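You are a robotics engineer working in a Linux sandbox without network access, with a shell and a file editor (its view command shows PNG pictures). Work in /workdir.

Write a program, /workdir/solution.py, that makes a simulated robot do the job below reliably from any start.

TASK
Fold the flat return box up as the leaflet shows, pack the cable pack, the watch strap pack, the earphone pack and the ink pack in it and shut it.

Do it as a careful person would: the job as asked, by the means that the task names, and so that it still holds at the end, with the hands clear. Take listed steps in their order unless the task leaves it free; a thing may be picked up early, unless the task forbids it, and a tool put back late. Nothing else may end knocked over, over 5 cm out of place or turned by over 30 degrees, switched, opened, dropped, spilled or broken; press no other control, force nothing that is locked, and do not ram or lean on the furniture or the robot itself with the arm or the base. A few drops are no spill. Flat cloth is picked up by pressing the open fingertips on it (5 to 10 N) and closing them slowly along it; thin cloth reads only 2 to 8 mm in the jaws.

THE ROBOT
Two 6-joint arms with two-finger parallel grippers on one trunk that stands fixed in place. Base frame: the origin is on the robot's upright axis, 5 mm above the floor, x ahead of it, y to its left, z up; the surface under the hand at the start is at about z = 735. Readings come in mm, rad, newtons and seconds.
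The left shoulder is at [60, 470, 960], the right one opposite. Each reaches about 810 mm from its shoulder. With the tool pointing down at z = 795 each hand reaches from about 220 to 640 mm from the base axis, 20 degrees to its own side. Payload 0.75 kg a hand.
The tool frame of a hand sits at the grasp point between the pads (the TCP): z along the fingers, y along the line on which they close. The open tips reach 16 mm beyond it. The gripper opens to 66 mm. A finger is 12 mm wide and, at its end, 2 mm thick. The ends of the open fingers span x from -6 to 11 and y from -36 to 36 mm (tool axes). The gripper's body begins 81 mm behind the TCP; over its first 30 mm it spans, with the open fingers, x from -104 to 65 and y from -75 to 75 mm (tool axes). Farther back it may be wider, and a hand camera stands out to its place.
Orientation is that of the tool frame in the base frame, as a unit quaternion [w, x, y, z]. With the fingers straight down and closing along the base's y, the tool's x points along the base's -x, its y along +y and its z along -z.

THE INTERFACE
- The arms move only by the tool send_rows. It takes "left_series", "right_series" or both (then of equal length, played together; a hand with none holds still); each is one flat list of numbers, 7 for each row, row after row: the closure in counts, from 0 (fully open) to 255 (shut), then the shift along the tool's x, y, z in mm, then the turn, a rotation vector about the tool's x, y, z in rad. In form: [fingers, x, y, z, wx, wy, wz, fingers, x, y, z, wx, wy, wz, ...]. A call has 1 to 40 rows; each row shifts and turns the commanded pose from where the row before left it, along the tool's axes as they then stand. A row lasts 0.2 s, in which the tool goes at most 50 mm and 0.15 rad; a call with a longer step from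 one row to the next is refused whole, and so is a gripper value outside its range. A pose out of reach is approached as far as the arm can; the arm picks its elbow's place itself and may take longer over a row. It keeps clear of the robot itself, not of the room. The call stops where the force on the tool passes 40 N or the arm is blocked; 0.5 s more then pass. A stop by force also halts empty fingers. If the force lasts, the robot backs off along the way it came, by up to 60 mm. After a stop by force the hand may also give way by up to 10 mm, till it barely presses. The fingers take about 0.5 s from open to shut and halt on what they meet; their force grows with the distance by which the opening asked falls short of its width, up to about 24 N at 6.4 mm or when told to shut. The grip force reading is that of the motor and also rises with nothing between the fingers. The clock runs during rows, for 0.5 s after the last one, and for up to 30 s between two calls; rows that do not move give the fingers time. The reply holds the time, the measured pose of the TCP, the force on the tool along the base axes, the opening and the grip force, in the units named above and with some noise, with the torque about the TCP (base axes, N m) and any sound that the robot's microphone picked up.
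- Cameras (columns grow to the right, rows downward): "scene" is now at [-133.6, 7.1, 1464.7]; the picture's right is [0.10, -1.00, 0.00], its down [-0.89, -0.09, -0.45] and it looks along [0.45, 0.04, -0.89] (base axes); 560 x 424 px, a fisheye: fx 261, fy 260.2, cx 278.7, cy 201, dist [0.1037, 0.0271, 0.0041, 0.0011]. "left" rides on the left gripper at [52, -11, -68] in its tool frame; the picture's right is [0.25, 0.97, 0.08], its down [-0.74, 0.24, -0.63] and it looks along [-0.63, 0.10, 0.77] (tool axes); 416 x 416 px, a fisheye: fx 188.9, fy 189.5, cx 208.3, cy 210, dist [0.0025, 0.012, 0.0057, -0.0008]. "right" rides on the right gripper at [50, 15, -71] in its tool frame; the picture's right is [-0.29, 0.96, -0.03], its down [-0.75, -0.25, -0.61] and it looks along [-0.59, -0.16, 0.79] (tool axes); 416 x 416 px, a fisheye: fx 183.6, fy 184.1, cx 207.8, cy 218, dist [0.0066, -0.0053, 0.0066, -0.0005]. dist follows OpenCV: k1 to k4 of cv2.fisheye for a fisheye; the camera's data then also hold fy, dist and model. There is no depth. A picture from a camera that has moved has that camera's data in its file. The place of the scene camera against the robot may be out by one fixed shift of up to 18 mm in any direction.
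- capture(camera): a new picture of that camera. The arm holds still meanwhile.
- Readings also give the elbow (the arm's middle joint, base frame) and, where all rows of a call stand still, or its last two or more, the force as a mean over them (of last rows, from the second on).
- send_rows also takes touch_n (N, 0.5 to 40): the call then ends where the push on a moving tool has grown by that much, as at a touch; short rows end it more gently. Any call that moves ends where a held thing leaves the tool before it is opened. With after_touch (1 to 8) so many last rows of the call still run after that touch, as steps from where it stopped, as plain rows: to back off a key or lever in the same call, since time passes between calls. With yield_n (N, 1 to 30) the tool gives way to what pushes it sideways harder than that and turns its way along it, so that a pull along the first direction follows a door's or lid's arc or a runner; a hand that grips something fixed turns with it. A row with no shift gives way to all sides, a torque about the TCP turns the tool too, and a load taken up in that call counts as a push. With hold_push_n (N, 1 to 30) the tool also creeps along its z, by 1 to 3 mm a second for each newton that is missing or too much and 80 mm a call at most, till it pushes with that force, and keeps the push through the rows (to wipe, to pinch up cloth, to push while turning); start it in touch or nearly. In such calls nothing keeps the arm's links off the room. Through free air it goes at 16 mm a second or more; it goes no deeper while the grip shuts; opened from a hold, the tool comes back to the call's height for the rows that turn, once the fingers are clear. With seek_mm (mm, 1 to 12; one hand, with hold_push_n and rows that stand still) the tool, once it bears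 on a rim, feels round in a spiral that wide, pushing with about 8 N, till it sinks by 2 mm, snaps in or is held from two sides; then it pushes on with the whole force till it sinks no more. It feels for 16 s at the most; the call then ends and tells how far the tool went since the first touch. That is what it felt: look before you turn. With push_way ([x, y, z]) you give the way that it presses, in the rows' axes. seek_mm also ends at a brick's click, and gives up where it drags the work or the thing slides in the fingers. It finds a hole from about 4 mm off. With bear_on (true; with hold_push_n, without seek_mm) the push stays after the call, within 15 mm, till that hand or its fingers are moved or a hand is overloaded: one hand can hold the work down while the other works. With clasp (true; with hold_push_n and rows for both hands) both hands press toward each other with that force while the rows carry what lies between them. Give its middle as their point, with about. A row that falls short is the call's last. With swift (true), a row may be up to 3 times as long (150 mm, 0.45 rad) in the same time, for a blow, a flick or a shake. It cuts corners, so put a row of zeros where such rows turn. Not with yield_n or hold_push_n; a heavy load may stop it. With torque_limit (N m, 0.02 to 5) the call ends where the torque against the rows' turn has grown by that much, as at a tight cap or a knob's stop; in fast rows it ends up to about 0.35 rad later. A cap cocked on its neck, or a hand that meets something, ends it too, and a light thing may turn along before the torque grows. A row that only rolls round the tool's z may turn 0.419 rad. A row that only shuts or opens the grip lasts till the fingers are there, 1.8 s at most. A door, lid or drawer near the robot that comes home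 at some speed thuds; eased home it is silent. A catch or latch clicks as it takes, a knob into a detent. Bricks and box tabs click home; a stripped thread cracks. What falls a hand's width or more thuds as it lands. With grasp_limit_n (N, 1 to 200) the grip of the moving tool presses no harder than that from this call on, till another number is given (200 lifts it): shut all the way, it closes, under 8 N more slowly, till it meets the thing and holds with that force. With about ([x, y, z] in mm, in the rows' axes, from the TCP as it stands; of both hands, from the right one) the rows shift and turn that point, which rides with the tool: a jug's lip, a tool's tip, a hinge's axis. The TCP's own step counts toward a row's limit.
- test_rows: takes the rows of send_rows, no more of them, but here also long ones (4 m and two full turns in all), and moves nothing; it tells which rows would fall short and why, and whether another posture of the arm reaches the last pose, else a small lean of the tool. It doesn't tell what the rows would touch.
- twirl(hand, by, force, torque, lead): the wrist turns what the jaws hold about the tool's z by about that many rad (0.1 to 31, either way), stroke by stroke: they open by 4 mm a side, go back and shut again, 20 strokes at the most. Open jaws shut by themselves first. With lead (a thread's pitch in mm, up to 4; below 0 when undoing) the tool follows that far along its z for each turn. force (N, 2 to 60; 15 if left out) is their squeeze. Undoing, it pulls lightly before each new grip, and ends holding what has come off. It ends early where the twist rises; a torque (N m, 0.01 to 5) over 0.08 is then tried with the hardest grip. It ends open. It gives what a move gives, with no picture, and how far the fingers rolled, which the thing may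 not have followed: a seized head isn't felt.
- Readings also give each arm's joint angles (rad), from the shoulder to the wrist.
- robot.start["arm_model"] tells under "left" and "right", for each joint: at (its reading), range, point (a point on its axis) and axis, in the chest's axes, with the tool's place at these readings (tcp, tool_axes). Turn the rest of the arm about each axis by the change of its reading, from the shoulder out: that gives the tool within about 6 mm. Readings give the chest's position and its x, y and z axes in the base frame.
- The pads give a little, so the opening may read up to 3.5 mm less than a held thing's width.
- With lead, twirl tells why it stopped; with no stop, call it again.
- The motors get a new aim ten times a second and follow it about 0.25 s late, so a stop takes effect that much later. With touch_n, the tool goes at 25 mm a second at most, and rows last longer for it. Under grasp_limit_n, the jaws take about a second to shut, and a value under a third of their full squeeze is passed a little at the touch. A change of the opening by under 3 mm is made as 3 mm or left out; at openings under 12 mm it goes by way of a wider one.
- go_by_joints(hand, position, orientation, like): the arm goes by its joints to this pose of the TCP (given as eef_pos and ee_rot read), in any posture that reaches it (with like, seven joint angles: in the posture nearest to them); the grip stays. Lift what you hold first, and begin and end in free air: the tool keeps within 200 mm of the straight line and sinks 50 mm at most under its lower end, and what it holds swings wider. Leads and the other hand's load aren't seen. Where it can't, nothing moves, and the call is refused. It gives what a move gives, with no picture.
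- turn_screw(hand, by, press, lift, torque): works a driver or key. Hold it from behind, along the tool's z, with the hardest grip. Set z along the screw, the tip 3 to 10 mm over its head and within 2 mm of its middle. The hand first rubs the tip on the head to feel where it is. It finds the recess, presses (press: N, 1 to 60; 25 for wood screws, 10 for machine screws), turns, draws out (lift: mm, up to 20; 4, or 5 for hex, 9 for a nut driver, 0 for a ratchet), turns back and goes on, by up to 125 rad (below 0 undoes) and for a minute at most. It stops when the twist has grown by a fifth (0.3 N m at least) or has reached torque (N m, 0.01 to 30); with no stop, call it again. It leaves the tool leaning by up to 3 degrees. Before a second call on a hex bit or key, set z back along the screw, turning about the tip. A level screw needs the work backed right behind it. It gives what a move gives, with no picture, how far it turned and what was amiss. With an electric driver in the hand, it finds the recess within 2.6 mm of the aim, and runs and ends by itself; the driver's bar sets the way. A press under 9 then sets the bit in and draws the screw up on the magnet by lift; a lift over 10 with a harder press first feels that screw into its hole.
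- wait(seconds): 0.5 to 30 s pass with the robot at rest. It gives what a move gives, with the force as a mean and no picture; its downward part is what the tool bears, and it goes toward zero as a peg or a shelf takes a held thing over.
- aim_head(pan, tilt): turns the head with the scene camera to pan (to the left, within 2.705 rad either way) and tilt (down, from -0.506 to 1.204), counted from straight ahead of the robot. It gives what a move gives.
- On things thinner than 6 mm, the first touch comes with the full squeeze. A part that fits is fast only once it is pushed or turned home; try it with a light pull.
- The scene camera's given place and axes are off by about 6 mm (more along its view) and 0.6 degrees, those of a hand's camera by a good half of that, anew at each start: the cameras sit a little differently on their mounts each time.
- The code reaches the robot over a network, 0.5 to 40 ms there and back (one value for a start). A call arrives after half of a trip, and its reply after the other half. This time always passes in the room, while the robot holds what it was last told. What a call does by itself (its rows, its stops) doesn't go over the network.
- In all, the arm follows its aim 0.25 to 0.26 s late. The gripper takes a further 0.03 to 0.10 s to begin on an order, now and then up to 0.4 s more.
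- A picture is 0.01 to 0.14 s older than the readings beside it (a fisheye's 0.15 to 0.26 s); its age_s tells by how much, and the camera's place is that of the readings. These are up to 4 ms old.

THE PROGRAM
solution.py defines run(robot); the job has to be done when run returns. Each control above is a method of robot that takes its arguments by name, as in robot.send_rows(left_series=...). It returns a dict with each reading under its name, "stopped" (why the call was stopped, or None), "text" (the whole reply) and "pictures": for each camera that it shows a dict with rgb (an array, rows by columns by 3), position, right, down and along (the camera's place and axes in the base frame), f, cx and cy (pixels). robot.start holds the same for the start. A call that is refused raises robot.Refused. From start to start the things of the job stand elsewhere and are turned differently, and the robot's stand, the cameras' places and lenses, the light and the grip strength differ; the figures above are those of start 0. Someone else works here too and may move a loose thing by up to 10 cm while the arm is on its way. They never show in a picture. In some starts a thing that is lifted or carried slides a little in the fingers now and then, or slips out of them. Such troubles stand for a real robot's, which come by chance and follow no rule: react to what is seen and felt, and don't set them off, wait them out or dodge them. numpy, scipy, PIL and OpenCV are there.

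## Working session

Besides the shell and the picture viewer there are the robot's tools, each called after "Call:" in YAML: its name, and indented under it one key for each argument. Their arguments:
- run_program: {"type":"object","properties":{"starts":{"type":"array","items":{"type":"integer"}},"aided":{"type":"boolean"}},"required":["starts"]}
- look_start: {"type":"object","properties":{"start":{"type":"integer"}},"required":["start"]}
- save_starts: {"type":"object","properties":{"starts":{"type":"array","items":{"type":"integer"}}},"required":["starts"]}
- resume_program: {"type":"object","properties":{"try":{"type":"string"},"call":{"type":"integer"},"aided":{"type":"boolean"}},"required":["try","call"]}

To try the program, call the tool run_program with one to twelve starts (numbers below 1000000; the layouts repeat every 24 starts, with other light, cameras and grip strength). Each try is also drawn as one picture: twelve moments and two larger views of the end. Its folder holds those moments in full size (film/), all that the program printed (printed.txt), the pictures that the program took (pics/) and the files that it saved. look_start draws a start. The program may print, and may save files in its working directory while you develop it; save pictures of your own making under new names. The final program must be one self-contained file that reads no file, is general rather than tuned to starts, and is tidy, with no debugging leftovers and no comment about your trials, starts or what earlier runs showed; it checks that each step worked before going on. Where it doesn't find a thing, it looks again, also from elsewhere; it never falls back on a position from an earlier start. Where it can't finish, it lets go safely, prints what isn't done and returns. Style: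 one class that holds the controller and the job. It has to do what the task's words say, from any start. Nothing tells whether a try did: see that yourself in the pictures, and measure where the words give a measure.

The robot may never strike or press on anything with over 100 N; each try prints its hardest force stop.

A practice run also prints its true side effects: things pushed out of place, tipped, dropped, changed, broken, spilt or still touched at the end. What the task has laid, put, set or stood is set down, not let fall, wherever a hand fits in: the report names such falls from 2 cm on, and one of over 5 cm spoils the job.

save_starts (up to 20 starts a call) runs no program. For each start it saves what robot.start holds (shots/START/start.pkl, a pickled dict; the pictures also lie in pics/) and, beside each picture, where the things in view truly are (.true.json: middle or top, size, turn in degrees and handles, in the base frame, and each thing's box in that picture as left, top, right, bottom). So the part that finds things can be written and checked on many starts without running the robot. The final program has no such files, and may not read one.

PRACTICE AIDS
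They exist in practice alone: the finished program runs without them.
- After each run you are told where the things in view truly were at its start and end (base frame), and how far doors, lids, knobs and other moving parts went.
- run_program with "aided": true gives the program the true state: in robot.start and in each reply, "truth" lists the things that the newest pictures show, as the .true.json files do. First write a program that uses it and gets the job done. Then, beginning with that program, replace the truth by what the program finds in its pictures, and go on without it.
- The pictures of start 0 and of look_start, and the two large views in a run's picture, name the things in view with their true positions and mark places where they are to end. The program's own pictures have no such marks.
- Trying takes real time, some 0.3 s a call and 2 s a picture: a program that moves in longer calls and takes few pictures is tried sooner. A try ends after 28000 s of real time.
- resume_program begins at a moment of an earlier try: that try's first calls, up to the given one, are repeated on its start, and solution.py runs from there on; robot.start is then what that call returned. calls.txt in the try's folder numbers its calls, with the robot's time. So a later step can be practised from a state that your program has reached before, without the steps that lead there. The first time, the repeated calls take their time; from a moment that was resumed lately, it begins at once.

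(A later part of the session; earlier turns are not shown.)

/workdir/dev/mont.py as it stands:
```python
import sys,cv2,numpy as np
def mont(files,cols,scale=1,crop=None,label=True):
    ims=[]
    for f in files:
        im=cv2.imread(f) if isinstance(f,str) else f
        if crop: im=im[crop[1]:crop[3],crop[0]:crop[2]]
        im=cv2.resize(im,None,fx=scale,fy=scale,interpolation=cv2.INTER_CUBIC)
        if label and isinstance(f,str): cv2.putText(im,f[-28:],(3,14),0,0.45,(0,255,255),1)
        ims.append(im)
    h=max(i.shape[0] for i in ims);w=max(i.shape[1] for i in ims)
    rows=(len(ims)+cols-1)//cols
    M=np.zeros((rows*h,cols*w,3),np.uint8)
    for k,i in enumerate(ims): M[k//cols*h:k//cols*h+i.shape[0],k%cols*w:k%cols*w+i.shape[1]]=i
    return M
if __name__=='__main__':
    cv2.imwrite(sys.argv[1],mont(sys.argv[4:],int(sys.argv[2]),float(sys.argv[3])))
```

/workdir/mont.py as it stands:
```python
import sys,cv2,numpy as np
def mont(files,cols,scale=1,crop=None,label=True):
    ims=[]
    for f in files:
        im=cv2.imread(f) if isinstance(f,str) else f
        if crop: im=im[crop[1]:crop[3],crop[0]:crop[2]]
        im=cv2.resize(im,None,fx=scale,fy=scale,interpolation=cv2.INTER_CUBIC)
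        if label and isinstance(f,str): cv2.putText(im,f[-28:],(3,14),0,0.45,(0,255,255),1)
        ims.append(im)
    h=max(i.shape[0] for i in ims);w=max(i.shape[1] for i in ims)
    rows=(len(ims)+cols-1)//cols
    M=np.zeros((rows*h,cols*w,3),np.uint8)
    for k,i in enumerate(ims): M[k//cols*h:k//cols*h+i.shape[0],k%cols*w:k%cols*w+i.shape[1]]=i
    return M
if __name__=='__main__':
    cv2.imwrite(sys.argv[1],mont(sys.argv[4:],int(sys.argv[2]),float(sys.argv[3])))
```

```bash
cd /workdir && cat src/3_folding.py
```

```text
    # ---------------------------------------------------------------- ways to handle card

    def let_go(self, hand):
        """Stops pushing, opens a little and draws the fingers back; a stop also ends the left hand's push, so that is renewed."""
        self.go(hand, Aim(*self.pose(hand), min(WIDE, self.gap(hand) + 16)), rest=1, grasp_limit_n=200, pressing=True)
        self.go(hand, self.shifted(hand, 5 * UP - 50 * self.aim[hand].axes[:, 2]), pressing=True)
        if self.aim[LEFT].force.any():
            self.go(LEFT, self.aim[LEFT]._replace(force=.9 * self.aim[LEFT].force), pressing=True)

    def bend(self, name, least, usual, step, tries=3, others=(), focus=None):
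        """Repeats a step, more boldly each time, until a fold is seen to rest at `least` or more.

        The step leaves this fold at about `usual`, and `others` holds further folds that it changes.
        """
        for attempt in range(tries):
            if self.fold(name) >= least:
                return
            expected = {name: usual, **dict(others)}
            try:
                step(attempt)
            except self.troubles as trouble:
                print(f"{name}: {trouble}")
                self.let_go(RIGHT)
                bearers = self.moved_by[NAMES.index(name), 1:]
                expected = {panel: self.fold(panel) for panel, bears in zip(FOLD, bearers) if bears or panel in expected}
            self.survey(expected, PANELS[name].hinge * (attempt % 2, .5, 0) if focus is None else focus)
        require(self.fold(name) >= least - 4, f"the {name} doesn't stay folded")

    def lean_away(self, point, lean):
        """Tool axes in the box frame with which the left hand leans out of the right hand's way."""
        def ease(axes):
            return self.ease(LEFT, [self.at(point + height * UP, axes) for height in (0, 60)])

        ways = [vec(cos(angle), sin(angle), 0) @ self.heading() for angle in (90, 80, 70)]
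        return max([leaning(sign * way, lean * way) for way in ways for sign in (1, -1)], key=ease)

    def hold_down(self, point, lean, push, inward=0):
        """The shut left hand pins the box to the table."""
        self.park(RIGHT)
        axes = self.lean_away(point, lean)
        self.fly(LEFT, self.at(point + 10 * UP, axes), height=95)
        self.go(LEFT, self.at(point, axes), self.at(point, axes, force=inward * EY - push * UP), step=4)

    def haul(self, grasp, site):
        """The aims that slide the box to a site (x, y, yaw), so timed that the lid sweeps clear of the tray."""
        shift, swing = vec(*site[:2], self.state[BOX_Z] + 2) - self.origin(), site[2] - self.state[BOX_YAW]
        return [Aim(self.origin() + shift * np.clip([1.6 * part, 1.6 * part - .6 * (shift[1] > 0), 1], 0, 1)
                    + turn(UP, swing * part) @ (grasp.tip - self.origin()), turn(UP, swing * part) @ grasp.axes, 0)
                for part in np.linspace(0, 1, 11)]

    def slide(self, site):
        """Takes the box to a site by the wall that the right hand holds."""
        aims = self.haul(self.aim[RIGHT], site)
        self.go(RIGHT, *aims, aims[-1]._replace(tip=aims[-1].tip - 3 * UP, force=-3 * UP), step=15, holding=1)
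        self.state[[BOX_X, BOX_Y, BOX_YAW]] = site

    def carry(self, site, *walls):
        """Brings the box to a site by the handiest of some walls, given as points to grip."""
        for _ in range(4):
            if norm(self.origin()[:2] - site[:2]) < 12 and abs(self.state[BOX_YAW] - site[2]) < 7:
                return
            stage = (*site[:2], self.state[BOX_YAW] + np.clip(site[2] - self.state[BOX_YAW], -125, 125))
            grasps = [self.at(wall, leaning(sign * wall * (1, 1, 0)), 32) for wall in walls for sign in (1, -1)]
            grasp = max(grasps, key=lambda aim: self.ease(RIGHT, self.haul(aim, stage)))
            try:
                self.fly(RIGHT, grasp, *self.haul(grasp, stage))
                require(self.grip(RIGHT, 0) > 1, "the wall isn't in the fingers")
                self.slide(stage)
                self.grip(RIGHT, 30)
            except self.troubles as trouble:
                print(f"moving the box: {trouble}")
                self.let_go(RIGHT)
            self.survey()
        require(norm(self.origin()[:2] - site[:2]) < 30, "the box can't be moved")

    def pinch_up(self, hinge, out, length, attempt):
        """Starts a flat panel: one finger pins the card just behind the hinge, the other rolls the panel up by its edge."""
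        def pinned(lean, push, gap, ask=None, shift=ZERO):
            return self.at(foot + shift, leaning(out, lean * out), gap, -1, ask, -push * (UP + .1 * out))

        behind, shut = (5, 3.5, 6.5)[attempt % 3], length - 10
        span, foot = length + behind, hinge - behind * out + CARD * UP
        self.fly(RIGHT, pinned(1.5, 0, span + 13, shift=4 * UP - 6 * out), pinned(-20, 0, span), pinned(-46, 0, span))
        self.play({RIGHT: [pinned(1.5, push, span + 13, shift=-6 * out) for push in (0, 6, 12)]
                   + [pinned(1.5, 12, span + wider, shift=-(3 + wider / 4) * out) for wider in (8, 4, 0, 0)]})
        foot = self.fingertip(RIGHT, -out)
        self.go(RIGHT, pinned(7, 9, span), rest=1)
        level = np.clip(bearing(span, foot[2] - self.fingertip(RIGHT, out)[2]), 1.5, 6)
        self.go(RIGHT, pinned(level, 22, span))
        firm = 22 + np.clip(25 - self.reply["right_contact_force"][2], 0, 12)
        self.play({RIGHT: [pinned(level, firm, span, ask) for ask in (span, shut, shut)]}, grasp_limit_n=10)
        foot[:2], span = self.fingertip(RIGHT, -out)[:2], self.gap(RIGHT)
        require(span > length - 4, "its edge isn't in the fingers")
        self.play({RIGHT: [pinned(lean, np.interp(lean, (-46, -22, -12), (20, 22, firm)), span - 1, shut)
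                           for lean in np.linspace(level - 2, -46, 18)]})
        held = self.gap(RIGHT) > shut + 2.5
        self.play({RIGHT: [pinned(-40, 18, span - 1, shut), pinned(-34, 16, span - 1, shut), pinned(-28, 12, span + 4),
                           pinned(-28, 6, span + 4), pinned(-28, 0, span + 4)]})
        self.grip(RIGHT, span + 4, grasp_limit_n=200)
        require(held, "it slipped from the fingers")

    def crimp(self, hinge, out, length, start, end, push=20):
        """Overbends a panel that stands at an angle: one finger pins the card, the other closes over the panel."""
        def contact(angle, reach=length):
            return vec(behind + reach * cos(angle) + 1.5 * sin(angle), reach * sin(angle) - 1.5 * cos(angle) - 1.5)

        def lean_for(angle):
            lean = bearing(*contact(angle)) - np.degrees(np.arcsin(min(1, contact(start)[1] / norm(contact(angle)))))
            if start > 55:
                return min(38, max(lean, .6 * (angle - start)), bearing(*contact(angle, .6 * length)) if angle > 100 else 90)
            return lean if angle <= 110 else np.interp(angle, (110, 160), (lean_for(110), 46))

        def closed(angle, force, squeeze, lift=0):
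            lean, (x, z) = lean_for(angle), contact(angle)
            gap = x * cos(lean) + z * sin(lean) if angle < 90 + lean else (x * sin(angle) - z * cos(angle)) / sin(angle - lean)
            gap = min(WIDE, gap - min(0, squeeze))
            return self.at(hinge - out * behind + UP * (CARD + lift), leaning(out, -lean * out), gap, -1,
                           gap - max(0, squeeze), -force * UP)

        behind = min(46, 63 - length * cos(start) - 1.5 * sin(start))
        rest = (.62 if end > 100 else .55) * end - 5
        forth = [closed(angle, push, 2.5) for angle in np.linspace(start, end, int((end - start) / 6) + 2)]
        back = [closed(angle, .8 * push, 1) for angle in np.linspace(end, rest, int((end - rest) / 8) + 1)[1:]]
        self.fly(RIGHT, closed(start, 0, -6, 4), *forth)
        self.play({RIGHT: [closed(start, force, -6) for force in (0, 5, 12, push, push)] + forth})
        if end > 140:
            self.pause(12)
        self.play({RIGHT: back + [closed(rest, 8, -5), closed(rest, 0, -5)]})

    def swing(self, grasp, start, end, rest, opening, seconds=4):
        """Takes a panel by its faces, turns it past where it is to rest, and lets it go there.

        `grasp(angle, gap, back)` is the aim at an angle of the panel, drawn back along the fingers.
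        """
        forth = [grasp(angle, 0, 0) for angle in np.linspace(start, end, 12)]
        self.fly(RIGHT, grasp(start, opening, 38), *forth)
        self.go(RIGHT, grasp(start, opening, 0), step=10)
        require(1 < self.grip(RIGHT, 0) < 4, "the card isn't in the fingers")
        self.go(RIGHT, *forth)
        self.pause(seconds)
        require(self.gap(RIGHT) > 1, "the card slipped from the fingers")
        self.go(RIGHT, *[grasp(angle, 0, 0) for angle in np.linspace(end, rest, 5)])
        self.grip(RIGHT, 28)
        self.go(RIGHT, grasp(rest, 28, 60), step=20)

    # ---------------------------------------------------------------- folding

    def handiness(self, side, shift=ZERO):
        """How freely the right arm would fold a side if the blank were shifted."""
        out = MIRROR[side] * EX
        aims = [self.at(out * reach + shift @ self.heading(), leaning(out, out * lean), 54, -1)
                for reach, lean in ((78, 6), (78, -20), (78, -40), (45, -44))]
        return self.ease(RIGHT, aligned(aims, self.way_round(RIGHT, aims)))

    def draw_near(self, side):
        """Draws the blank over the table under the open fingertips if the arm hardly gets at a side."""
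        if self.handiness(side) > .11:
            return
        outline = self.outline(self.state, ZERO)
        least, most = np.minimum(0, FREE_TABLE[0] - outline.min(0)), np.maximum(0, FREE_TABLE[1] - outline.max(0))
        shift = max(grid(200, 25).reshape(-1, 3).clip(least, most),
                    key=lambda shift: min(.2, self.handiness(side, shift)) - norm(shift) / 4000)
        if norm(shift) > 10:
            start = self.at(vec(0, 24, 2.5), leaning(EY), WIDE)
            end = start._replace(tip=start.tip + shift)
            self.fly(RIGHT, start._replace(tip=start.tip + 8 * UP), end)
            self.go(RIGHT, start, *[aim._replace(force=5 * unit(shift) - 12 * UP) for aim in (start, end)], end, step=6)
            self.state[BOX_X:BOX_YAW] += shift
            self.survey()

    def fold_side(self, side):
        def start(attempt):
            self.draw_near(side)
            self.pinch_up(out * SIDE_X, out, 45, attempt)

        def overbend(end):
            self.draw_near(side)
            self.crimp(out * SIDE_X, out, 45, min(70, self.fold(name)), end)

        name, out = f"{side} side", MIRROR[side] * EX
        self.bend(name, 12, 20, start, 6)
        self.bend(name, 34, 43, lambda attempt: overbend(86))
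        self.bend(name, 58, 72, lambda attempt: overbend(135))
        self.bend(name, 82, 88, lambda attempt: overbend(150 + 6 * attempt),
                  others={f"{side} front ear": -10, f"{side} back ear": -10})

    def fold_sides(self):
        self.fold_side(RIGHT)
        for site in (TURNING_SITE, SIDE_SITE):
            self.carry(site, vec(87, 0, 25))
        self.fold_side(LEFT)

    def fold_ear(self, side, end):
        def grasp(angle, gap, back):
            wall = self.fold(f"{side} side")
            up, way = rising(wall, out), cos(angle) * ahead + sin(angle) * rising(wall + 90, out)
            point = out * SIDE_X + ahead * EAR_Y + CARD / 2 * UP + up * (30 + back) + way * (40 if end == "front" else 37)
            return self.at(point, tool(-up, np.cross(up, way)), gap)

        name, out = f"{side} {end} ear", MIRROR[side] * EX
        ahead = PANELS[name].out
        self.bend(name, 83, 89, lambda attempt: self.swing(grasp, self.fold(name), 153 + 7 * attempt, 90, 40, 5))

    def raise_front_wall(self):
        """Slips a finger under the lifted inner wall, takes the front wall behind it by its faces and turns it up."""
        def under(y, z, lean, gap=22):
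            return self.at(vec(0, y, z), leaning(-EY, -lean * EY), gap, 1)

        def raised(angle, gap=0, back=0, push=0):
            return self.at(beyond(-EY, (38 + back, angle)), leaning(-EY, (angle - 90) * EY), gap, force=-push * UP)

        deep = [under(-144, 15, 52), under(-142, 25, 62), under(-108, 25, 62), under(-108, 27, 62, 6)]
        forth = [raised(angle, push=3) for angle in (40, 55, 70, 85)]
        self.fly(RIGHT, under(-171, 6, 45, 32), *deep, *forth)
        self.go(RIGHT, under(-166, 3, 45, 32), under(-146, 3, 45, 28), *deep, step=5)
        require(self.grip(RIGHT, 0) > 1, "the card isn't in the fingers")
        self.go(RIGHT, *forth, raised(65), raised(45), step=6)
        self.grip(RIGHT, 28)
        self.go(RIGHT, raised(45, 28, 72), step=15)

    def bend_inner_wall(self):
        def grasp(angle, gap, back):
            wall, top = self.fold("front wall"), self.fold("front wall") + self.fold("wall top")
            return self.at(beyond(-EY, (WALL, wall), (WALL_TOP, top), (18 + back, top + angle)),
                           leaning(-EY, (top + angle - 90) * EY), gap)

        self.swing(grasp, self.fold("inner wall"), 90, 45, 36, 1)

    def roll_inner_wall(self):
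        """One finger backs the front wall while the other rolls the inner wall over the ears and down against it."""
        def straddled(wall, top, inner, push=0, clear=1.5, squeeze=0):
            point = beyond(-EY, (WALL, wall), (WALL_TOP, wall + top), (30, wall + top + inner), (-clear, wall + top + inner + 90))
            rise = max(0, point[2] - 20)
            run = max(point[1] + WALL_Y + (1.5 + 18.5 * cos(wall)) / sin(wall), .84 * rise)
            gap = np.hypot(run, rise)
            return self.at(point, leaning(-EY, -bearing(run, rise) * EY), min(gap, WIDE), -1, gap - squeeze, push * EY)

        start = vec(*map(self.fold, FRONT), 0)
        upright = vec(90, *np.maximum(start[1:3], (8, 54)), 4)
        over = [straddled(*stage) for stage in np.linspace(start, upright, 8)]
        down = [straddled(*stage, squeeze=2) for stage in np.linspace(upright, (90, 58, 122, 1), 12)]
        near = straddled(*start, clear=10)
        self.fly(RIGHT, near._replace(tip=near.tip - 25 * near.axes[:, 2]), *over, *down)
        self.go(RIGHT, near, *over, step=6, rest=1)
        self.go(RIGHT, *down, step=3)
        require(self.grip(RIGHT, 0) > 6.5, "the walls aren't in the fingers")
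        self.go(RIGHT, *[self.at(vec(x, -65.7, z), leaning(EY), 12) for x, z in ((0, 21), (0, 12), (35, 12))], step=4, rest=1)
        require(6.5 < self.grip(RIGHT, 0) < 10.5, "the inner wall doesn't lie against the front wall")
        self.expect(FRONT, (90, 60, 120))

    def lighten_grip(self):
        """Eases the right hand's grip; jaws that keep their full squeeze take hold anew."""
        for _ in range(5):
            self.grip(RIGHT, 0, grasp_limit_n=12)
            if self.reply["right_finger_force"] < 17.5:
                return
            self.grip(RIGHT, self.gap(RIGHT) + 4, grasp_limit_n=200)
            self.go(RIGHT, self.aim[RIGHT]._replace(gap=0), rest=5)

    def press_tabs_home(self):
        """The left hand presses on the double wall while the right eases its grip, so that its tabs snap in."""
        def pressed(x, height, push=0, gap=0):
            return self.at(vec(x, ridge, height), leaning(EX, -45 * EX), gap, force=-push * UP)

        ridge = -62.5
        self.fly(LEFT, pressed(-110, 110), pressed(-66, 45))
        self.lighten_grip()
        self.glance(LEFT, SCENE)
        self.heard = ""
        for tries_left in (2, 1, 0):
            self.go(LEFT, pressed(-66, 60), step=15)
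            self.settle(LEFT)
            self.go(LEFT, pressed(-66, 53), pressed(-66, 51, 10), step=4)
            slid_off = self.fingertip(LEFT)[1] - ridge
            if abs(slid_off) < 3 or not tries_left:
                break
            self.go(LEFT, self.shifted(LEFT, self.heading() @ (0, slid_off, 9)))
            ridge -= 2.5 * np.sign(slid_off)
        for push, squeeze in ((22, 10), (25, 8), (26, 6), (27, 5), (28, 4), (28, 3)):
            self.go(LEFT, pressed(-66, 50, push), pressing=True)
            self.grip(RIGHT, 0, grasp_limit_n=squeeze)
            if "click" in self.heard:
                self.grip(RIGHT, 18)
                self.pause(6)
                break
        self.grip(RIGHT, self.aim[RIGHT].gap, grasp_limit_n=200)
        self.go(LEFT, pressed(-66, 50), rest=2)
        self.go(LEFT, pressed(-68, 60, gap=12), pressed(-110, 90, gap=12))
        self.park(LEFT)
        self.grip(RIGHT, 30)
        require("click" in self.heard, "its tabs don't snap in")

    def fold_front(self):
        def lock(attempt):
            if attempt:
                self.park(LEFT)
                self.carry(FRONT_SITE, *sides)
                self.hold_down(vec(-20, 140, 2.5), 42, 16)
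                if self.fold("wall top") > 60:
                    self.expect(FRONT, SPRUNG_BACK)
                self.survey({name: self.fold(name) for name in FRONT})
            try:
                self.roll_inner_wall()
                self.park(LEFT)
                self.slide(LATCH_SITE)
                self.press_tabs_home()
            finally:
                self.expect(FRONT, SPRUNG_BACK)

        sides = vec(87, 0, 25), vec(-87, 0, 25)
        self.carry(FRONT_SITE, *sides)
        self.hold_down(vec(-20, 140, 2.5), 42, 16)
        self.survey()
        for side in HANDS:
            self.fold_ear(side, "front")
        self.bend("inner wall", 8, 16, lambda attempt: self.pinch_up(-121 * EY, -EY, 44, attempt), 6)
        self.bend("front wall", 28, 42, lambda attempt: self.raise_front_wall(), others={"inner wall": 9})
        self.bend("inner wall", 30, 44, lambda attempt: self.bend_inner_wall(), others={"front wall": 42})
        self.bend("front wall", 83, 90, lock, 4, others={"wall top": 85, "inner wall": 95})

    def raise_back_wall(self, end):
        """Tips the box by its front wall onto its back wall, which stays flat on the table with the lid."""
        def tipped(angle, gap=0, push=0):
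            tilt = turn(EX, -angle)
            return self.at(beyond(EY) + tilt @ (vec(0, -65.7, 14) - beyond(EY)), tilt @ leaning(EY), gap, force=-push * UP)

        forth = [tipped(angle, 0, 2) for angle in np.linspace(0, end, 9)]
        self.fly(RIGHT, tipped(0, 36), *forth)
        require(self.grip(RIGHT, 0) > 6, "the front wall isn't in the fingers")
        self.go(RIGHT, *forth, step=12, holding=4)
        self.pause(8)
        self.go(RIGHT, *map(tipped, np.linspace(end, 0, 9)), step=14, holding=4)
        self.grip(RIGHT, 30)

    def fold_wing(self, side):
        """Bends a wing up in the fingers, then squeezes it flat onto the lid so that it springs back square."""
        def frame(reach):
            wall, lid = self.fold("back wall"), self.fold("lid")
            return lid_point(wall, lid, reach) + out * LID_X, rising(wall + lid), rising(wall + lid + 90)

        def grasp(angle, gap, back):
            hinge, up, inward = frame(94)
            way = out * cos(angle) + inward * sin(angle)
            fingers = up * cos(12) + way * sin(12)
            return self.at(hinge + 25 * way + back * fingers, tool(-fingers, np.cross(up, way)), gap)

        def squeezed(angle, sunk=0, back=0, ask=None):
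            hinge, up, inward = frame(91)
            lean = 45
            for _ in range(5):
                under = vec(-22, -1.5 - 6 * cos(lean))
                span = vec(32 * cos(angle) + 1.5 * sin(angle) + 6 * sin(lean), 32 * sin(angle) - 1.5 * cos(angle) - 6 * cos(lean)) - under
                lean = min(90, bearing(*span))
            return self.at(hinge + out * under[0] + inward * (under[1] - sunk) + up * back,
                           tool(-up, out * cos(lean) + inward * sin(lean)), norm(span), -1, ask)

        def squeeze(attempt):
            forth = [squeezed(angle, -5) for angle in np.linspace(45, 170, 10)]
            self.fly(RIGHT, squeezed(30, 8, 85), *forth)
            self.go(RIGHT, squeezed(30, 8), step=15)
            self.go(RIGHT, *forth, squeezed(175, -5, ask=0), step=5, rest=4 + 5 * attempt)
            self.go(RIGHT, *map(squeezed, range(160, 59, -20)), squeezed(50, 8), step=6)
            self.go(RIGHT, squeezed(50, 8, 90), step=20)

        name, out = f"{side} wing", MIRROR[side] * EX
        self.bend(name, 40, 60, lambda attempt: self.swing(grasp, self.fold(name), 118, 66, 46))
        self.bend(name, 83, 90, squeeze)

    def fold_flap(self):
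        """The flap has to keep some spring, for only its rub on the front wall keeps the lid shut."""
        def grasp(angle, gap, back):
            wall, lid = np.interp(angle, (70, 125), (self.fold("back wall"), 25)), self.fold("lid")
            way = rising(wall + lid + angle)
            return self.at(lid_point(wall, lid, LID) + (20 + back) * way, tool(-way, np.cross(EX, way)), gap)

        self.bend("flap", 46, 58, lambda attempt: self.swing(grasp, self.fold("flap"), 110, 58, 50))

    def fold_back(self):
        self.carry(BACK_SITE, vec(0, -65.7, 25))
        self.hold_down(vec(0, -65.7, 48), 45, 16, inward=2.5)
        self.survey()
        for side in HANDS:
            self.fold_ear(side, "back")
        self.park(LEFT)
        self.bend("back wall", 30, 39, lambda attempt: self.raise_back_wall(86))
        self.hold_down(vec(0, 15, 2.5), 42, 22)
        self.survey(focus=100 * EY)
        for side in HANDS:
            self.fold_wing(side)
        self.fold_flap()
        self.park(LEFT)
```

```bash
cd /workdir && ls; ls -d tries/* 2>/dev/null | tail -3; cat lg.sh; cat pv.py; d=$(ls -d */172_start192 2>/dev/null); echo $d; sed -n '300,316p' $d/calls.txt | cut -c1-260
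```

```text
__pycache__
build.sh
cal4.pkl
dev
e1.py
ed.py
full.py
geo.py
good_164.py
kk.py
last.sh
lg.sh
lid.py
mock.py
mont.py
mosaic.npy
pics
pk.py
pv.py
pw.py
rk.pkl
rk2.pkl
runs
shots
solution.py
src
src_164
st.py
start0
t1.py
t10.py
t11.py
t12.py
t13.py
t14.py
t15.py
t16.py
t17.py
t18.py
t19.py
t2.py
t20.py
t21.py
t22.py
t23.py
t24.py
t25.py
t26.py
t27.py
t28.py
t29.py
t3.py
t30.py
t31.py
t32.py
t33.py
t34.py
t35.py
t36.py
t37.py
t38.py
t39.py
t4.py
t40.py
t41.py
t42.py
t43.py
t5.py
t6.py
t7.py
t8.py
t9.py
truth.py
v
#!/bin/bash
# lg.sh try_start from to
sed 's/\.0\b//g; s/\([0-9]\)\.\([] ]\)/\1\2/g; s/,//g; s/-0\b\([^.]\)/0\1/g' /workdir/runs/$1/out.txt | tr -s ' ' | awk -v a=${2:-0} -v b=${3:-9999} '{n=($1==">>"||$1=="MARK"||$1=="FAIL"||$1=="BAD")?$2:$1; if(n+0>0)c=n+0; if(c>=a&&c<=b)print}'
import sys,pickle,cv2,os; sys.path.insert(0,"dev")
from mont import mont
run=sys.argv[1]; ims=[]
for n in sys.argv[3:]:
    n=int(n); k=f'runs/{run}/k{n:04d}.pkl'
    if os.path.exists(k):
        e=pickle.load(open(k,'rb'))[0][0]; p=e[0]; T=e[4]
    else:
        e=pickle.load(open(f'runs/{run}/u{n:04d}.pkl','rb')); p=e[1][0]; T=e[2]
    im=p['rgb'][:,:,::-1].copy(); im=cv2.resize(im,(416,416*im.shape[0]//im.shape[1])); cv2.putText(im,str(n),(3,14),0,.5,(0,255,255),1); ims.append(im)
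    print(n,[(k[:5],v['centre'],v['yaw']) for k,v in T.items() if k.endswith('pack') and v['centre'][1]<60 or k=='flat return box'])
cv2.imwrite('v/a.png',mont(ims,int(sys.argv[2])))
runs/172_start192
300 656.2 s send_rows
301 657.3 s send_rows
302 661.2 s send_rows
303 661.2 s capture
304 666.1 s send_rows
305 666.8 s send_rows
306 667.5 s send_rows
307 668.8 s send_rows
308 669.7 s send_rows
309 675.4 s send_rows
310 678.6 s send_rows
311 680.1 s send_rows
312 684.6 s send_rows
313 684.6 s capture
314 687.9 s send_rows
315 687.9 s capture
316 691.8 s send_rows
```

```bash
cd /workdir && cat src/1_arms.py
```

```text
    # ---------------------------------------------------------------- kinematics

    def measure_arms(self):
        models = self.reply["arm_model"]
        self.shoulder = {hand: np.add(models[hand]["point"][1], self.reply["chest position"]) for hand in HANDS}
        model = models[RIGHT]
        upper, fore, hand = np.diff([model["point"][i] for i in (1, 3, 5)] + [model["tcp"]], axis=0)
        self.links = norm(upper), norm(fore), norm(hand) + TIP
        self.crank = model["at"][3] - np.arccos(unit(upper) @ unit(fore))
        self.limits = np.array(model["range"])[JOINTS]

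    def chain(self, hand, q):
        """Fingertip, tool axes, and a point and the axis of each joint, for an arm without errors."""
        sign = MIRROR[hand]
        plane = rotation(UP * sign * q[0])
        fore = plane @ rotation(EY * (q[1] + q[2])) @ rotation(UP * sign * q[3])
        axes = fore @ rotation(EY * q[4]) @ rotation(UP * sign * q[5])
        shoulder = self.shoulder[hand]
        elbow = shoulder + self.links[0] * plane @ vec(np.sin(q[1] + self.crank), 0, np.cos(q[1] + self.crank))
        wrist = elbow + self.links[1] * fore[:, 2]
        return (wrist + self.links[2] * axes[:, 2], axes, np.array([shoulder, shoulder, elbow, wrist, wrist, wrist]),
                np.array([sign * UP, plane[:, 1], plane[:, 1], sign * fore[:, 2], fore[:, 1], sign * axes[:, 2]]))

    def forward(self, hand, q, errors):
        """Where the fingertips and the tool axes truly are at these joint readings."""
        tip, axes = self.chain(hand, q + errors[:6])[:2]
        tilt = rotation([*errors[9:11], 0])
        return self.shoulder[hand] + errors[6:9] + tilt @ (tip - self.shoulder[hand]), tilt @ axes

    def inverse(self, hand, aim):
        """The joint readings at which the hand truly meets an aim; out of reach, the arm is straight."""
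        errors, sign = self.state[SLOTS[hand]], MIRROR[hand]
        upper, fore, length = self.links
        tilt = rotation([*errors[9:11], 0])
        axes = tilt.T @ aim.axes
        wrist = tilt.T @ (aim.tip - self.shoulder[hand] - errors[6:9]) - length * axes[:, 2]
        swing = np.arctan2(wrist[1], wrist[0])
        bend = np.arccos(np.clip((wrist @ wrist - upper ** 2 - fore ** 2) / (2 * upper * fore), -1, 1))
        pitch = np.arccos(unit(wrist)[2]) - np.arctan2(fore * np.sin(bend), upper + fore * np.cos(bend))
        rest = (rotation(UP * swing) @ rotation(EY * (pitch + bend))).T @ axes
        return vec(sign * swing, pitch - self.crank, bend + self.crank, sign * np.arctan2(rest[1, 2], rest[0, 2]),
                   np.arccos(np.clip(rest[2, 2], -1, 1)), sign * np.arctan2(rest[2, 1], -rest[2, 0])) - errors[:6]

    def reading(self, hand):
        w, x, y, z = self.reply[f"{hand}_ee_rot"]
        axes = Rotation.from_quat([x, y, z, w]).as_matrix()
        return Aim(self.reply[f"{hand}_eef_pos"] + TIP * axes[:, 2], axes, self.gap(hand))

    def gap(self, hand):
        return self.reply[f"{hand}_finger_gap"]

    def joints(self, hand):
        """The joint readings, refined by the finer reading of the tool's place."""
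        q = np.array(self.reply[f"{hand}_joint angles"])[JOINTS]
        tip, axes, points, ways = self.chain(hand, q)
        tcp = tip - TIP * axes[:, 2]
        slope = np.cross(ways, tcp - points)
        return q + np.linalg.solve(slope @ slope.T + 180 ** 2 * np.eye(6), slope @ (self.reply[f"{hand}_eef_pos"] - tcp))

    def pose(self, hand):
        return self.forward(hand, self.joints(hand), self.state[SLOTS[hand]])

    def ease(self, hand, aims):
        """How freely an arm passes through some aims; below zero it doesn't."""
        q = np.unwrap([self.inverse(hand, aim) for aim in aims], axis=0)
        body = np.array([aim.tip + BODY @ aim.axes.T for aim in aims])
        other = self.aim[LEFT if hand == RIGHT else RIGHT]
        apart = norm(body[:, :, None] - (other.tip + BODY @ other.axes.T))
        margins = [self.limits[:, 1] - q - .03, q - self.limits[:, 0] - .03, (q[:, 2] - .45) / 2,
                   np.minimum(q[:, 4] - .25, (2.1 - np.abs(q[:, 3])) / 4),
                   (norm(body[:, -1, :2] - self.shoulder[hand][:2]) - 170) / 200,
                   np.maximum(body[..., 0] - 165, body[..., 2] - 865) / 150, (apart - 60) / 300]
        return min(.3, *(np.min(margin) for margin in margins)) - .005 * np.abs(q[:, 5]).max()

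    def way_round(self, hand, aims):
        """The first of some aims, with the gripper that way round in which the arm passes them all best."""
        return max((aims[0], flipped(aims[0])), key=lambda first: self.ease(hand, aligned(aims, first)))

    # ---------------------------------------------------------------- motion

    def call(self, control, **arguments):
        reply = getattr(self.robot, control)(**arguments)
        if "time_s" in reply:
            self.reply = reply
        self.heard += "".join(re.findall("heard:(.*)", reply["text"]))
        return reply

    def compensate(self, hand, aim):
        """The command under which the soft joints come to rest at an aim and press with its force."""
        q = self.inverse(hand, aim)
        require(np.abs(q - self.wanted[hand]).max() < 1.2, f"the {hand} wrist would have to flip")
        tip, axes, points, ways = self.chain(hand, q)
        torque = np.cross(ways, tip - points) @ aim.force / 1000
        masses = .81 * points[2] + .6 * points[3] + .6 * (tip - 116 * axes[:, 2]) - 2.01 * points[1]
        load = 9.81e-3 * norm(masses[:2]) - torque[1]
        back, ahead = self.lead[hand] + [-FRICTION, FRICTION]
        back[1] -= max(0, .0028 * load - FRICTION[1])
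        driven = q + torque / STIFFNESS
        self.way[hand] = np.clip(self.way[hand] + (driven - self.driven[hand]) / .001, -1, 1)
        self.wanted[hand], self.driven[hand], self.aim[hand] = q, driven, aim
        lead = back + (ahead - back) * (self.way[hand] + 1) / 2
        return Aim(*self.chain(hand, np.clip(driven + lead, *(self.limits + (.005, -.005)).T))[:2], aim.gap)

    @staticmethod
    def steps_needed(start, end, step, swing):
        angle = norm(rotation_vector(start.axes.T @ end.axes))
        return int(max(norm(end.tip - start.tip) / step, angle / swing, norm(end.force - start.force) / 8.5)) + 1

    @staticmethod
    def between(start, end, count):
        swing = rotation_vector(start.axes.T @ end.axes)
        return [Aim(start.tip + (end.tip - start.tip) * part, start.axes @ rotation(swing * part),
                    start.gap + (end.gap - start.gap) * part, start.force + (end.force - start.force) * part)
                for part in np.arange(1, count + 1) / count]

    def line(self, hand, aims, step=8):
        """A row of aims, at most `step` apart, from the hand's last aim through the given ones."""
        path = [self.aim[hand]]
        for aim in aligned(aims, path[0]):
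            path += self.between(path[-1], aim, self.steps_needed(path[-1], aim, step, .11))
        return path[1:]

    def series(self, hand, commands):
        numbers = []
        for new in commands:
            old, self.command[hand] = self.command[hand], new
            shift = old.axes.T @ (new.tip - old.tip - TIP * (new.axes - old.axes)[:, 2])
            numbers += [np.clip(255 * (1 - new.gap / WIDE), 0, 255), *shift, *rotation_vector(old.axes.T @ new.axes)]
        return [float(number) for number in numbers]

    def anchor(self, hand):
        """Commands an arm to where it is, for a pose out of reach leaves its command unknown."""
        with suppress(self.robot.Refused):
            self.call("go_by_joints", hand=hand, position=self.reply[f"{hand}_eef_pos"],
                      orientation=self.reply[f"{hand}_ee_rot"], like=self.reply[f"{hand}_joint angles"])

    def send(self, todo, holding, pushing, options):
        """Sends rows of commands, and tells what kept the hands from ending them, if anything.

        Card that gives way in the jaws stops a call like a lost load, so the rows are taken up again,
        unless the opening is now less than that of what the hand was `holding`.
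        A hand that is `pushing` down on purpose and is stopped by force goes on more lightly.
        """
        stops = 0
        while all(todo.values()):
            rows = {hand: [self.command[hand]] for hand in todo}
            for commands in zip(*todo.values()):
                pairs = list(zip(rows.values(), commands))
                parts = max(self.steps_needed(done[-1], new, 46, .148) for done, new in pairs)
                for done, new in pairs:
                    done += self.between(done[-1], new, parts)
            reply = self.call("send_rows", **options,
                              **{f"{hand}_series": self.series(hand, rows[hand][1:41]) for hand in rows})
            if not reply["stopped"] and "out of reach" not in reply["text"]:
                todo = {hand: rows[hand][41:] for hand in rows}
                continue
            for hand in () if reply["stopped"] else HANDS:
                self.anchor(hand)
            row = re.search(r"row (\d+)", reply["text"])
            todo = {hand: done[int(row[1]) + 1 if row else 41:] or done[-1:] for hand, done in rows.items()}
            todo = {hand: todo.get(hand, [self.command[hand]] * max(map(len, todo.values()))) for hand in HANDS}
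            self.command = {hand: self.reading(hand)._replace(gap=todo[hand][0].gap) for hand in HANDS}
            overloaded = [hand for hand in pushing if f"({hand} hand): the force" in reply["text"]]
            for hand in overloaded:
                todo[hand] = [command._replace(tip=command.tip + 2.5 * UP) for command in todo[hand]]
            if reply["stopped"] and not overloaded and "left the tool" not in reply["text"]:
                return "a hand ran into something"
            if any(self.gap(hand) < least for hand, least in holding.items()):
                return "it slipped from the fingers"
            stops += 1 + len(overloaded)
            if stops > 7:
                return "a hand doesn't get where it should"
        return None

    def play(self, paths, holding=-1, pressing=False, **options):
        """Plays a path of aims for one hand or both; only `pressing` may end short of it."""
        count = max(map(len, paths.values()))
        todo = {hand: [self.compensate(hand, aim) for aim in aligned(path + path[-1:] * count, self.aim[hand])[:count]]
                for hand, path in paths.items()}
        pushing = [hand for hand in HANDS if any(aim.force[2] < -10 for aim in paths.get(hand, [self.aim[hand]]))]
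        complaint = self.send(todo, dict.fromkeys(paths, holding), pushing, options)
        if complaint or any(norm(self.pose(hand)[0] - self.aim[hand].tip) > 30 for hand in paths):
            for hand in paths:
                self.wanted[hand], self.aim[hand] = self.joints(hand), Aim(*self.pose(hand), self.command[hand].gap)
            require(pressing, complaint or "a hand is held back")

    def go(self, hand, *aims, step=8, rest=0, **options):
        path = self.line(hand, aims, step)
        self.play({hand: path + path[-1:] * rest}, **options)

    def shifted(self, hand, shift):
        aim = self.aim[hand]
        return Aim(aim.tip + shift, aim.axes, aim.gap)

    def grip(self, hand, gap, **options):
        self.go(hand, self.aim[hand]._replace(gap=gap), rest=1, **options)
        return self.gap(hand)

    def settle(self, hand, tolerance=1.0):
        """In free air: learns by how much the joints trail their commands, and makes up for it."""
        for _ in range(2):
            if norm(self.pose(hand)[0] - self.aim[hand].tip) < tolerance:
                return
            short = np.clip(self.wanted[hand] - self.joints(hand), -.015, .015)
            way = self.way[hand]
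            self.lead[hand] += (.65 + .15 * np.outer((-1, 1), np.sign(way))) * short * (np.abs(way) > .9)
            self.lead[hand] = np.clip(self.lead[hand], -.02, .02)
            self.way[hand] = np.where(np.abs(short) > .001, np.sign(short), way)
            self.go(hand, self.aim[hand])

    def travel(self, hand, aim, height=None):
        """Rises above the box, swings across by the joints and comes straight down on an aim."""
        start = self.shifted(hand, ZERO)
        level = self.state[BOX_Z] + (height or max(90, self.box_height() + 45))
        first, last = (end._replace(tip=vec(*end.tip[:2], max(end.tip[2], level))) for end in (start, aim))
        path = self.line(hand, [start, self.shifted(hand, 4 * UP), first], 25) if start.tip[2] < level else [start]
        q0, q1 = self.inverse(hand, first), self.inverse(hand, last)
        for q in np.linspace(q0, q1, int(np.max(np.abs(q1 - q0) / [.07, .07, .09, .1, .1, .13])) + 2)[1:]:
            tip, axes = self.forward(hand, q, self.state[SLOTS[hand]])
            path.append(Aim(vec(*tip[:2], max(tip[2], level)), axes, aim.gap))
        return path + self.between(last, aim, self.steps_needed(last, aim, 15, .11))

    def fly(self, hand, aim, *later, height=None, **options):
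        """Travels to an aim, the way round that suits the later aims too."""
        first = self.way_round(hand, [aim, *later])
        require(self.ease(hand, aligned([aim, *later], first)) > -.1, f"the {hand} arm doesn't reach there")
        self.play({hand: self.travel(hand, first, height)}, **options)
        self.settle(hand)

    def park(self, *hands):
        paths = {hand: self.travel(hand, Aim(vec(*PARKED[hand]), leaning(EY), self.aim[hand].gap))
                 for hand in hands if norm(self.aim[hand].tip - PARKED[hand]) > 1}
        if paths:
            self.play(paths)

    def pause(self, seconds):
        self.call("wait", seconds=seconds)

    # ---------------------------------------------------------------- the box frame

    def origin(self):
        return self.state[BOX_X:BOX_YAW]

    def heading(self):
        return turn(UP, self.state[BOX_YAW])

    def place(self, point):
        return self.origin() + self.heading() @ point

    def fold(self, name):
        return self.state[FOLD[name]]

    def expect(self, names, angles):
        self.state[[FOLD[name] for name in names]] = angles

    def at(self, point, axes, gap=0., finger=0, ask=None, force=ZERO):
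        """An aim in the box frame: the fingertip on the tool's +y or -y side, or their middle, at a point.

        The fingers are expected to stand `gap` apart; with `ask` they are told another opening, to squeeze.
        """
        return Aim(self.place(point - axes[:, 1] * finger * gap / 2), self.heading() @ axes,
                   gap if ask is None else ask, self.heading() @ force)

    def fingertip(self, hand, side=ZERO):
        """Where the fingertip on that side is in the box frame."""
        tip, axes = self.pose(hand)
        closing = axes[:, 1] @ self.heading()
        return (tip - self.origin()) @ self.heading() + closing * np.sign(closing @ side) * self.gap(hand) / 2
```

```bash
cd /workdir && ls runs/172_start192 | head -80 | tr '\n' ' '; ls runs/172_start192/pics | tr '\n' ' '; cat dev/dbg.py; cat full.py
```

```text
calls.txt film film.png out.txt p0003_scene.jpg p0046_right.jpg p0058_right.jpg p0065_right.jpg p0071_right.jpg p0079_right.jpg p0086_right.jpg p0094_right.jpg p0106_right.jpg p0113_right.jpg p0120_right.jpg p0127_right.jpg p0135_right.jpg p0142_right.jpg p0154_right.jpg p0166_right.jpg p0178_right.jpg p0187_right.jpg p0199_right.jpg p0214_left.jpg p0214_scene.jpg p0233_right.jpg p0242_right.jpg p0249_right.jpg p0261_right.jpg p0273_right.jpg p0284_right.jpg p0291_right.jpg p0303_right.jpg p0313_right.jpg p0315_right.jpg p0315_scene.jpg p0317_right.jpg p0328_right.jpg p0340_right.jpg p0342_right.jpg p0342_scene.jpg p0355_right.jpg p0364_right.jpg p0370_right.jpg p0376_right.jpg pics printed.txt solution.py state_106.pkl state_113.pkl state_120.pkl state_127.pkl state_135.pkl state_142.pkl state_154.pkl state_166.pkl state_178.pkl state_187.pkl state_199.pkl state_214.pkl state_233.pkl state_242.pkl state_249.pkl state_261.pkl state_273.pkl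 state_284.pkl state_291.pkl state_303.pkl state_317.pkl state_328.pkl state_342.pkl state_355.pkl state_364.pkl state_370.pkl state_376.pkl state_46.pkl state_58.pkl state_65.pkl state_71.pkl state_79.pkl 000_left.json 000_left.png 000_right.json 000_right.png 000_scene.json 000_scene.png 003_scene.json 003_scene.png 006_right.json 006_right.png 008_right.json 008_right.png 010_right.json 010_right.png 013_right.json 013_right.png 015_right.json 015_right.png 017_right.json 017_right.png 020_right.json 020_right.png 022_right.json 022_right.png 025_right.json 025_right.png 027_right.json 027_right.png 030_scene.json 030_scene.png 033_left.json 033_left.png 035_left.json 035_left.png 038_left.json 038_left.png 040_left.json 040_left.png 043_left.json 043_left.png 045_left.json 045_left.png 048_left.json 048_left.png 050_left.json 050_left.png 053_scene.json 053_scene.png 054_scene.json 054_scene.png 056_right.json 056_right.png 072_right.json 072_right.png 082_right.json 082_right.png 089_right.json 089_right.png 099_right.json 099_right.png 108_right.json 108_right.png 117_right.json 117_right.png 131_right.json 131_right.png 139_right.json 139_right.png 147_right.json 147_right.png 156_right.json 156_right.png 165_right.json 165_right.png 173_right.json 173_right.png 186_right.json 186_right.png 200_right.json 200_right.png 213_right.json 213_right.png 223_right.json 223_right.png 236_right.json 236_right.png 251_left.json 251_left.png 252_scene.json 252_scene.png 272_right.json 272_right.png 282_right.json 282_right.png 289_right.json 289_right.png 302_right.json 302_right.png 315_right.json 315_right.png 327_right.json 327_right.png 335_right.json 335_right.png 347_right.json 347_right.png 358_right.json 358_right.png 360_scene.json 360_scene.png 362_right.json 362_right.png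 373_right.json 373_right.png 386_right.json 386_right.png 388_scene.json 388_scene.png 401_right.json 401_right.png 411_right.json 411_right.png 417_right.json 417_right.png 423_right.json 423_right.png import pickle,traceback,time,builtins,sol
from sol import *
np.set_printoptions(precision=1,suppress=True,linewidth=200)
SHORT={n:''.join(w[0] for w in n.split()) for n in FOLD}; SHORT.update({'lid':'lid','flap':'flap'})
def tname(n): return 'flat return box '+n.replace('wing','lid wing').replace('flap','lid flap')
def overlay(c,p,state,sc=1.5):
    im=cv2.resize(p['rgb'][:,:,::-1].copy(),None,fx=sc,fy=sc,interpolation=cv2.INTER_CUBIC)
    o,P,px,w,sl=c.contour(p,state); m,f=c.find_edges(p,px,w,3)
    for a,mm,ff in zip(px,m,f): cv2.circle(im,tuple(np.int32((a+.5)*sc*8-4)),8,(0,255,0) if ff and abs(mm)<1 else (0,0,255) if ff else (255,0,255),-1,cv2.LINE_AA,3)
    return im
RAW=('rgb','f','fy','cx','cy','dist','camera','mount','joints')
class D(BoxPacker):
    verbose=(); side=ZERO; heard=''
    def __init__(s,robot,state=None):
        s.out=open('out.txt','w'); sol.print=s.say; s.n=0; s.T={}; s.fresh={}
        if state: s.robot=robot; s.reply=robot.start; s.__dict__.update(pickle.load(open(f'/workdir/runs/{state[0]}/state_{state[1]}.pkl','rb')))
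        else: super().__init__(robot)
        s.trace_outlines()
        s.hues={k:(list(v)+[105])[:4] for k,v in s.hues.items()}; s.troubles=RuntimeError,robot.Refused; s.__dict__.setdefault('faces',{}); s.split=0; s.watch=(); s.side=ZERO
    def dump(s): return {k:v for k,v in s.__dict__.items() if k not in('robot','reply','out','verbose','troubles','tr','bend','flat','go','dump')}
    def mark(s,tag=''): pickle.dump(s.dump(),open(f'state_{s.n}.pkl','wb')); tag and s.say('MARK',s.n,tag,int(s.reply['time_s']))
    def say(s,*a): builtins.print(*a,file=s.out,flush=True)
    def where(s): return [f.name for f in traceback.extract_stack() if f.filename.endswith('sol.py')]
    def call(s,control,**k):
        s.n+=1; r=super().call(control,**k)
        if 'truth' in r: s.fresh={t['name']:t for t in r['truth']}; s.T.update(s.fresh)
        w=s.where(); tag=([x for x in w if x not in('play','go','fly','grip','<lambda>','settle','pause')] or [''])[-1]
        if control in('send_rows','wait'):
            for l in r['text'].split('\n'):
                if not l.startswith(('left_','right_','time','chest','head','stops so far','left joints allow','right joints allow')): s.say('  >>',s.n,tag,l.replace('; the commanded pose is now the measured one','').replace('the held thing left the tool','LEFT')[:130])
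            if set(w)&set(s.verbose) and 'settle' not in w:
                for h in HANDS:
                    if h+'_series' in k: s.say('   ',s.n,tag,h[0],s.fingertip(h,s.side),'e',((s.pose(h)[0]-s.aim[h].tip)@s.heading()).round(),'g',s.gap(h),round(r[h+'_finger_force']),'F',(r[h+'_contact_force']@s.heading()).round(),s.tr(s.watch))
        return r
    watch=(); split=0
    def play(s,paths,**k):
        n=max(map(len,paths.values())); w=s.where()
        if not(s.split and set(w)&set(s.verbose)) or {'fly','park','overlook'}&set(w): return super().play(paths,**k)
        for i in range(0,n,s.split): super().play({h:p[i:i+s.split] or p[-1:] for h,p in paths.items()},**k)
    def compensate(s,h,aim):
        r=super().compensate(h,aim); q=s.driven[h]; m=np.minimum(s.limits[:,1]-q,q-s.limits[:,0]); m[2]=min(m[2],(q[2]-s.crank)/4); m[4]=min(m[4],q[4]/4)
        if m.min()<.035:
            key=(h,int(m.argmin()),[x for x in s.where() if x not in('play','go','fly','grip','<lambda>','settle','<listcomp>','<dictcomp>')][-1]); T=s.__dict__.setdefault('tight',{}); T[key]=min(T.get(key,9),round(float(m.min()),3))
        return r
    def tr(s,names): return ' '.join('%s%s'%(SHORT[n],'%.0f'%s.fresh[tname(n)]['now'] if tname(n) in s.fresh else '?') for n in names)
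    def truebox(s):
        T=s.fresh; b=T.get('flat return box')
        if not b: return None
        a=b['yaw']
        for u,v,k in(('right side','left side',0),('flap','front wall',90),('back wall','front wall',90)):
            if tname(u) in T and tname(v) in T: a=bearing(*np.subtract(T[tname(u)]['pivot'],T[tname(v)]['pivot'])[:2])-k; break
        return vec(*b['centre'],a)-(0,0,1.5,0)
    def update(s,pictures,state,spreads):
        before=(s.state.copy(),s.doubt.copy(),np.array(state),spreads); ag=s.agreement; res=[]
        s.agreement=lambda p,st:res.append((ag(p,st),st)) or res[-1][0]
        ok=super().update(pictures,state,spreads); del s.agreement; (a,b),st=res[np.argmax([r[0][0]-3*r[0][1]-.3*np.abs(r[1]-before[0])[44:].sum() for r in res])]
        s.quality='%d/%d'%(a,b); w=s.where()
        if not ok: s.say('  BAD',s.n,w[-1],s.quality)
        if 'calibrate' not in w or not ok:
            for p in pictures: cv2.imwrite(f'p{s.n:04d}_{p["camera"]}.jpg',overlay(s,p,st))
        pickle.dump((before,[{k:p[k] for k in RAW if k in p} for p in pictures],s.fresh,s.hues,s.shoulder,s.links,s.crank),open(f'u{s.n:04d}.pkl','wb'))
        return ok
    def survey(s,folds=(),*a,**k):
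        super().survey(folds,*a,**k); s.report(folds)
    def glance(s,*a): r=super().glance(*a); s.say('glance',end='') if 0 else 0; s.report(()); return r
    def report(s,folds):
        s.mark(); t=s.truebox(); e=''
        if t is not None:
            d=s.state[40:44]-t; d[3]=wrap(d[3]); s.__dict__.setdefault('off',d); e=' '.join('%.0f'%x for x in(d-s.off)[[0,1,3]])
        out=[]
        for n in FOLD:
            tv=s.fresh.get(tname(n),{}).get('now')
            if n in dict(folds) or tv is not None and abs(tv-s.fold(n))>4: out.append('%s=%.0f'%(SHORT[n],s.fold(n))+('(%.0f)'%tv if tv is not None else ''))
        s.say(s.n,'%ds'%s.reply['time_s'],s.state[[40,41,43]].round(),'e',e,s.quality,*out)
    def steps(s,*names):
        try:
            for n in names:
                n() if callable(n) else getattr(s,n)(); s.mark(n if isinstance(n,str) else 'x')
        except Exception as e:
            s.say('FAIL',s.n,repr(e),[(f.name,f.lineno) for f in traceback.extract_tb(e.__traceback__)][-5:]); s.mark()
        s.say('TIGHT',s.__dict__.get('tight'))
    def footprint(s,p,pack,around,reach,*g):
        b,q=super().footprint(p,pack,around,reach,*g); t=s.fresh.get(pack.name); e=''
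        if t: e='e %.0f %.0f a%.0f s%.0f %.0f'%(*(b[:2]-t['centre'][:2]-s.__dict__.get('off',ZERO)[:2]),wrap(b[3]-t['yaw']-90*(t['size'][0]>t['size'][1]),180),*(b[4:]-sorted(t['size'][:2])))
        pickle.dump(([({k:p[k] for k in RAW if k in p},s.state.copy(),pack.name,p['camera'],s.fresh,(around,reach))],s.hues,s.shoulder,s.links,s.crank),open(f'k{s.n:04d}.pkl','wb'))
        if 'stow' in s.verbose or q<.2 and p['camera']!=SCENE or q<.06: s.say('  ',s.n,pack.name[:5],p['camera'][0],b[[0,1,3,4,5]].round(),'q%.2f'%q,e)
        return b,q
    def stow(s,pack,block):
        b=super().stow(pack,block); s.mark(); s.say(s.n,'%ds'%s.reply['time_s'],pack.name[:5],((b[:3]-s.origin())@s.heading())[:2].round(),b[4:].round()); return b
import sys; sys.path.insert(0,'/workdir/dev')
from dbg import *
def run(robot):
    c=D(robot); c.verbose=['pinch_up','press_tabs_home','roll_inner_wall','tuck_lid']; c.watch=['left side','right side','front wall','wall top','inner wall','lid','flap']
    c.steps('prepare','fold_sides','fold_front','fold_back','pack_all','shut','finish')
```

```bash
cd /workdir && cat pw.py; python3 pw.py 172_start192 3 335 347 358 360 362 373; cat runs/172_start192/printed.txt | head -20; sed -n '288,322p' runs/172_start192/calls.txt | tr '\n' ';'
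```

```text
import sys,cv2,glob
from mont import mont
ims=[]
for n in sys.argv[3:]:
    f=glob.glob(f'runs/{sys.argv[1]}/pics/{int(n):03d}_*.png')[0]; im=cv2.imread(f)
    if 'scene' in f: im=cv2.resize(im[60:268,130:338],(416,416),interpolation=cv2.INTER_CUBIC)
    cv2.putText(im,n,(3,14),0,.5,(0,255,255),1); ims.append(im)
cv2.imwrite('v/a.png',mont(ims,int(sys.argv[2])))
288 628.8 s send_rows;289 630.5 s send_rows;290 633.4 s send_rows;291 633.4 s capture;292 638.5 s send_rows;293 639.2 s send_rows;294 639.9 s send_rows;295 641.2 s send_rows;296 642.3 s send_rows;297 647.4 s send_rows;298 651.9 s wait;299 655.0 s send_rows;300 656.2 s send_rows;301 657.3 s send_rows;302 661.2 s send_rows;303 661.2 s capture;304 666.1 s send_rows;305 666.8 s send_rows;306 667.5 s send_rows;307 668.8 s send_rows;308 669.7 s send_rows;309 675.4 s send_rows;310 678.6 s send_rows;311 680.1 s send_rows;312 684.6 s send_rows;313 684.6 s capture;314 687.9 s send_rows;315 687.9 s capture;316 691.8 s send_rows;317 691.8 s capture;318 700.6 s send_rows;319 702.7 s send_rows;320 703.4 s send_rows;321 704.1 s send_rows;322 705.5 s send_rows;
```

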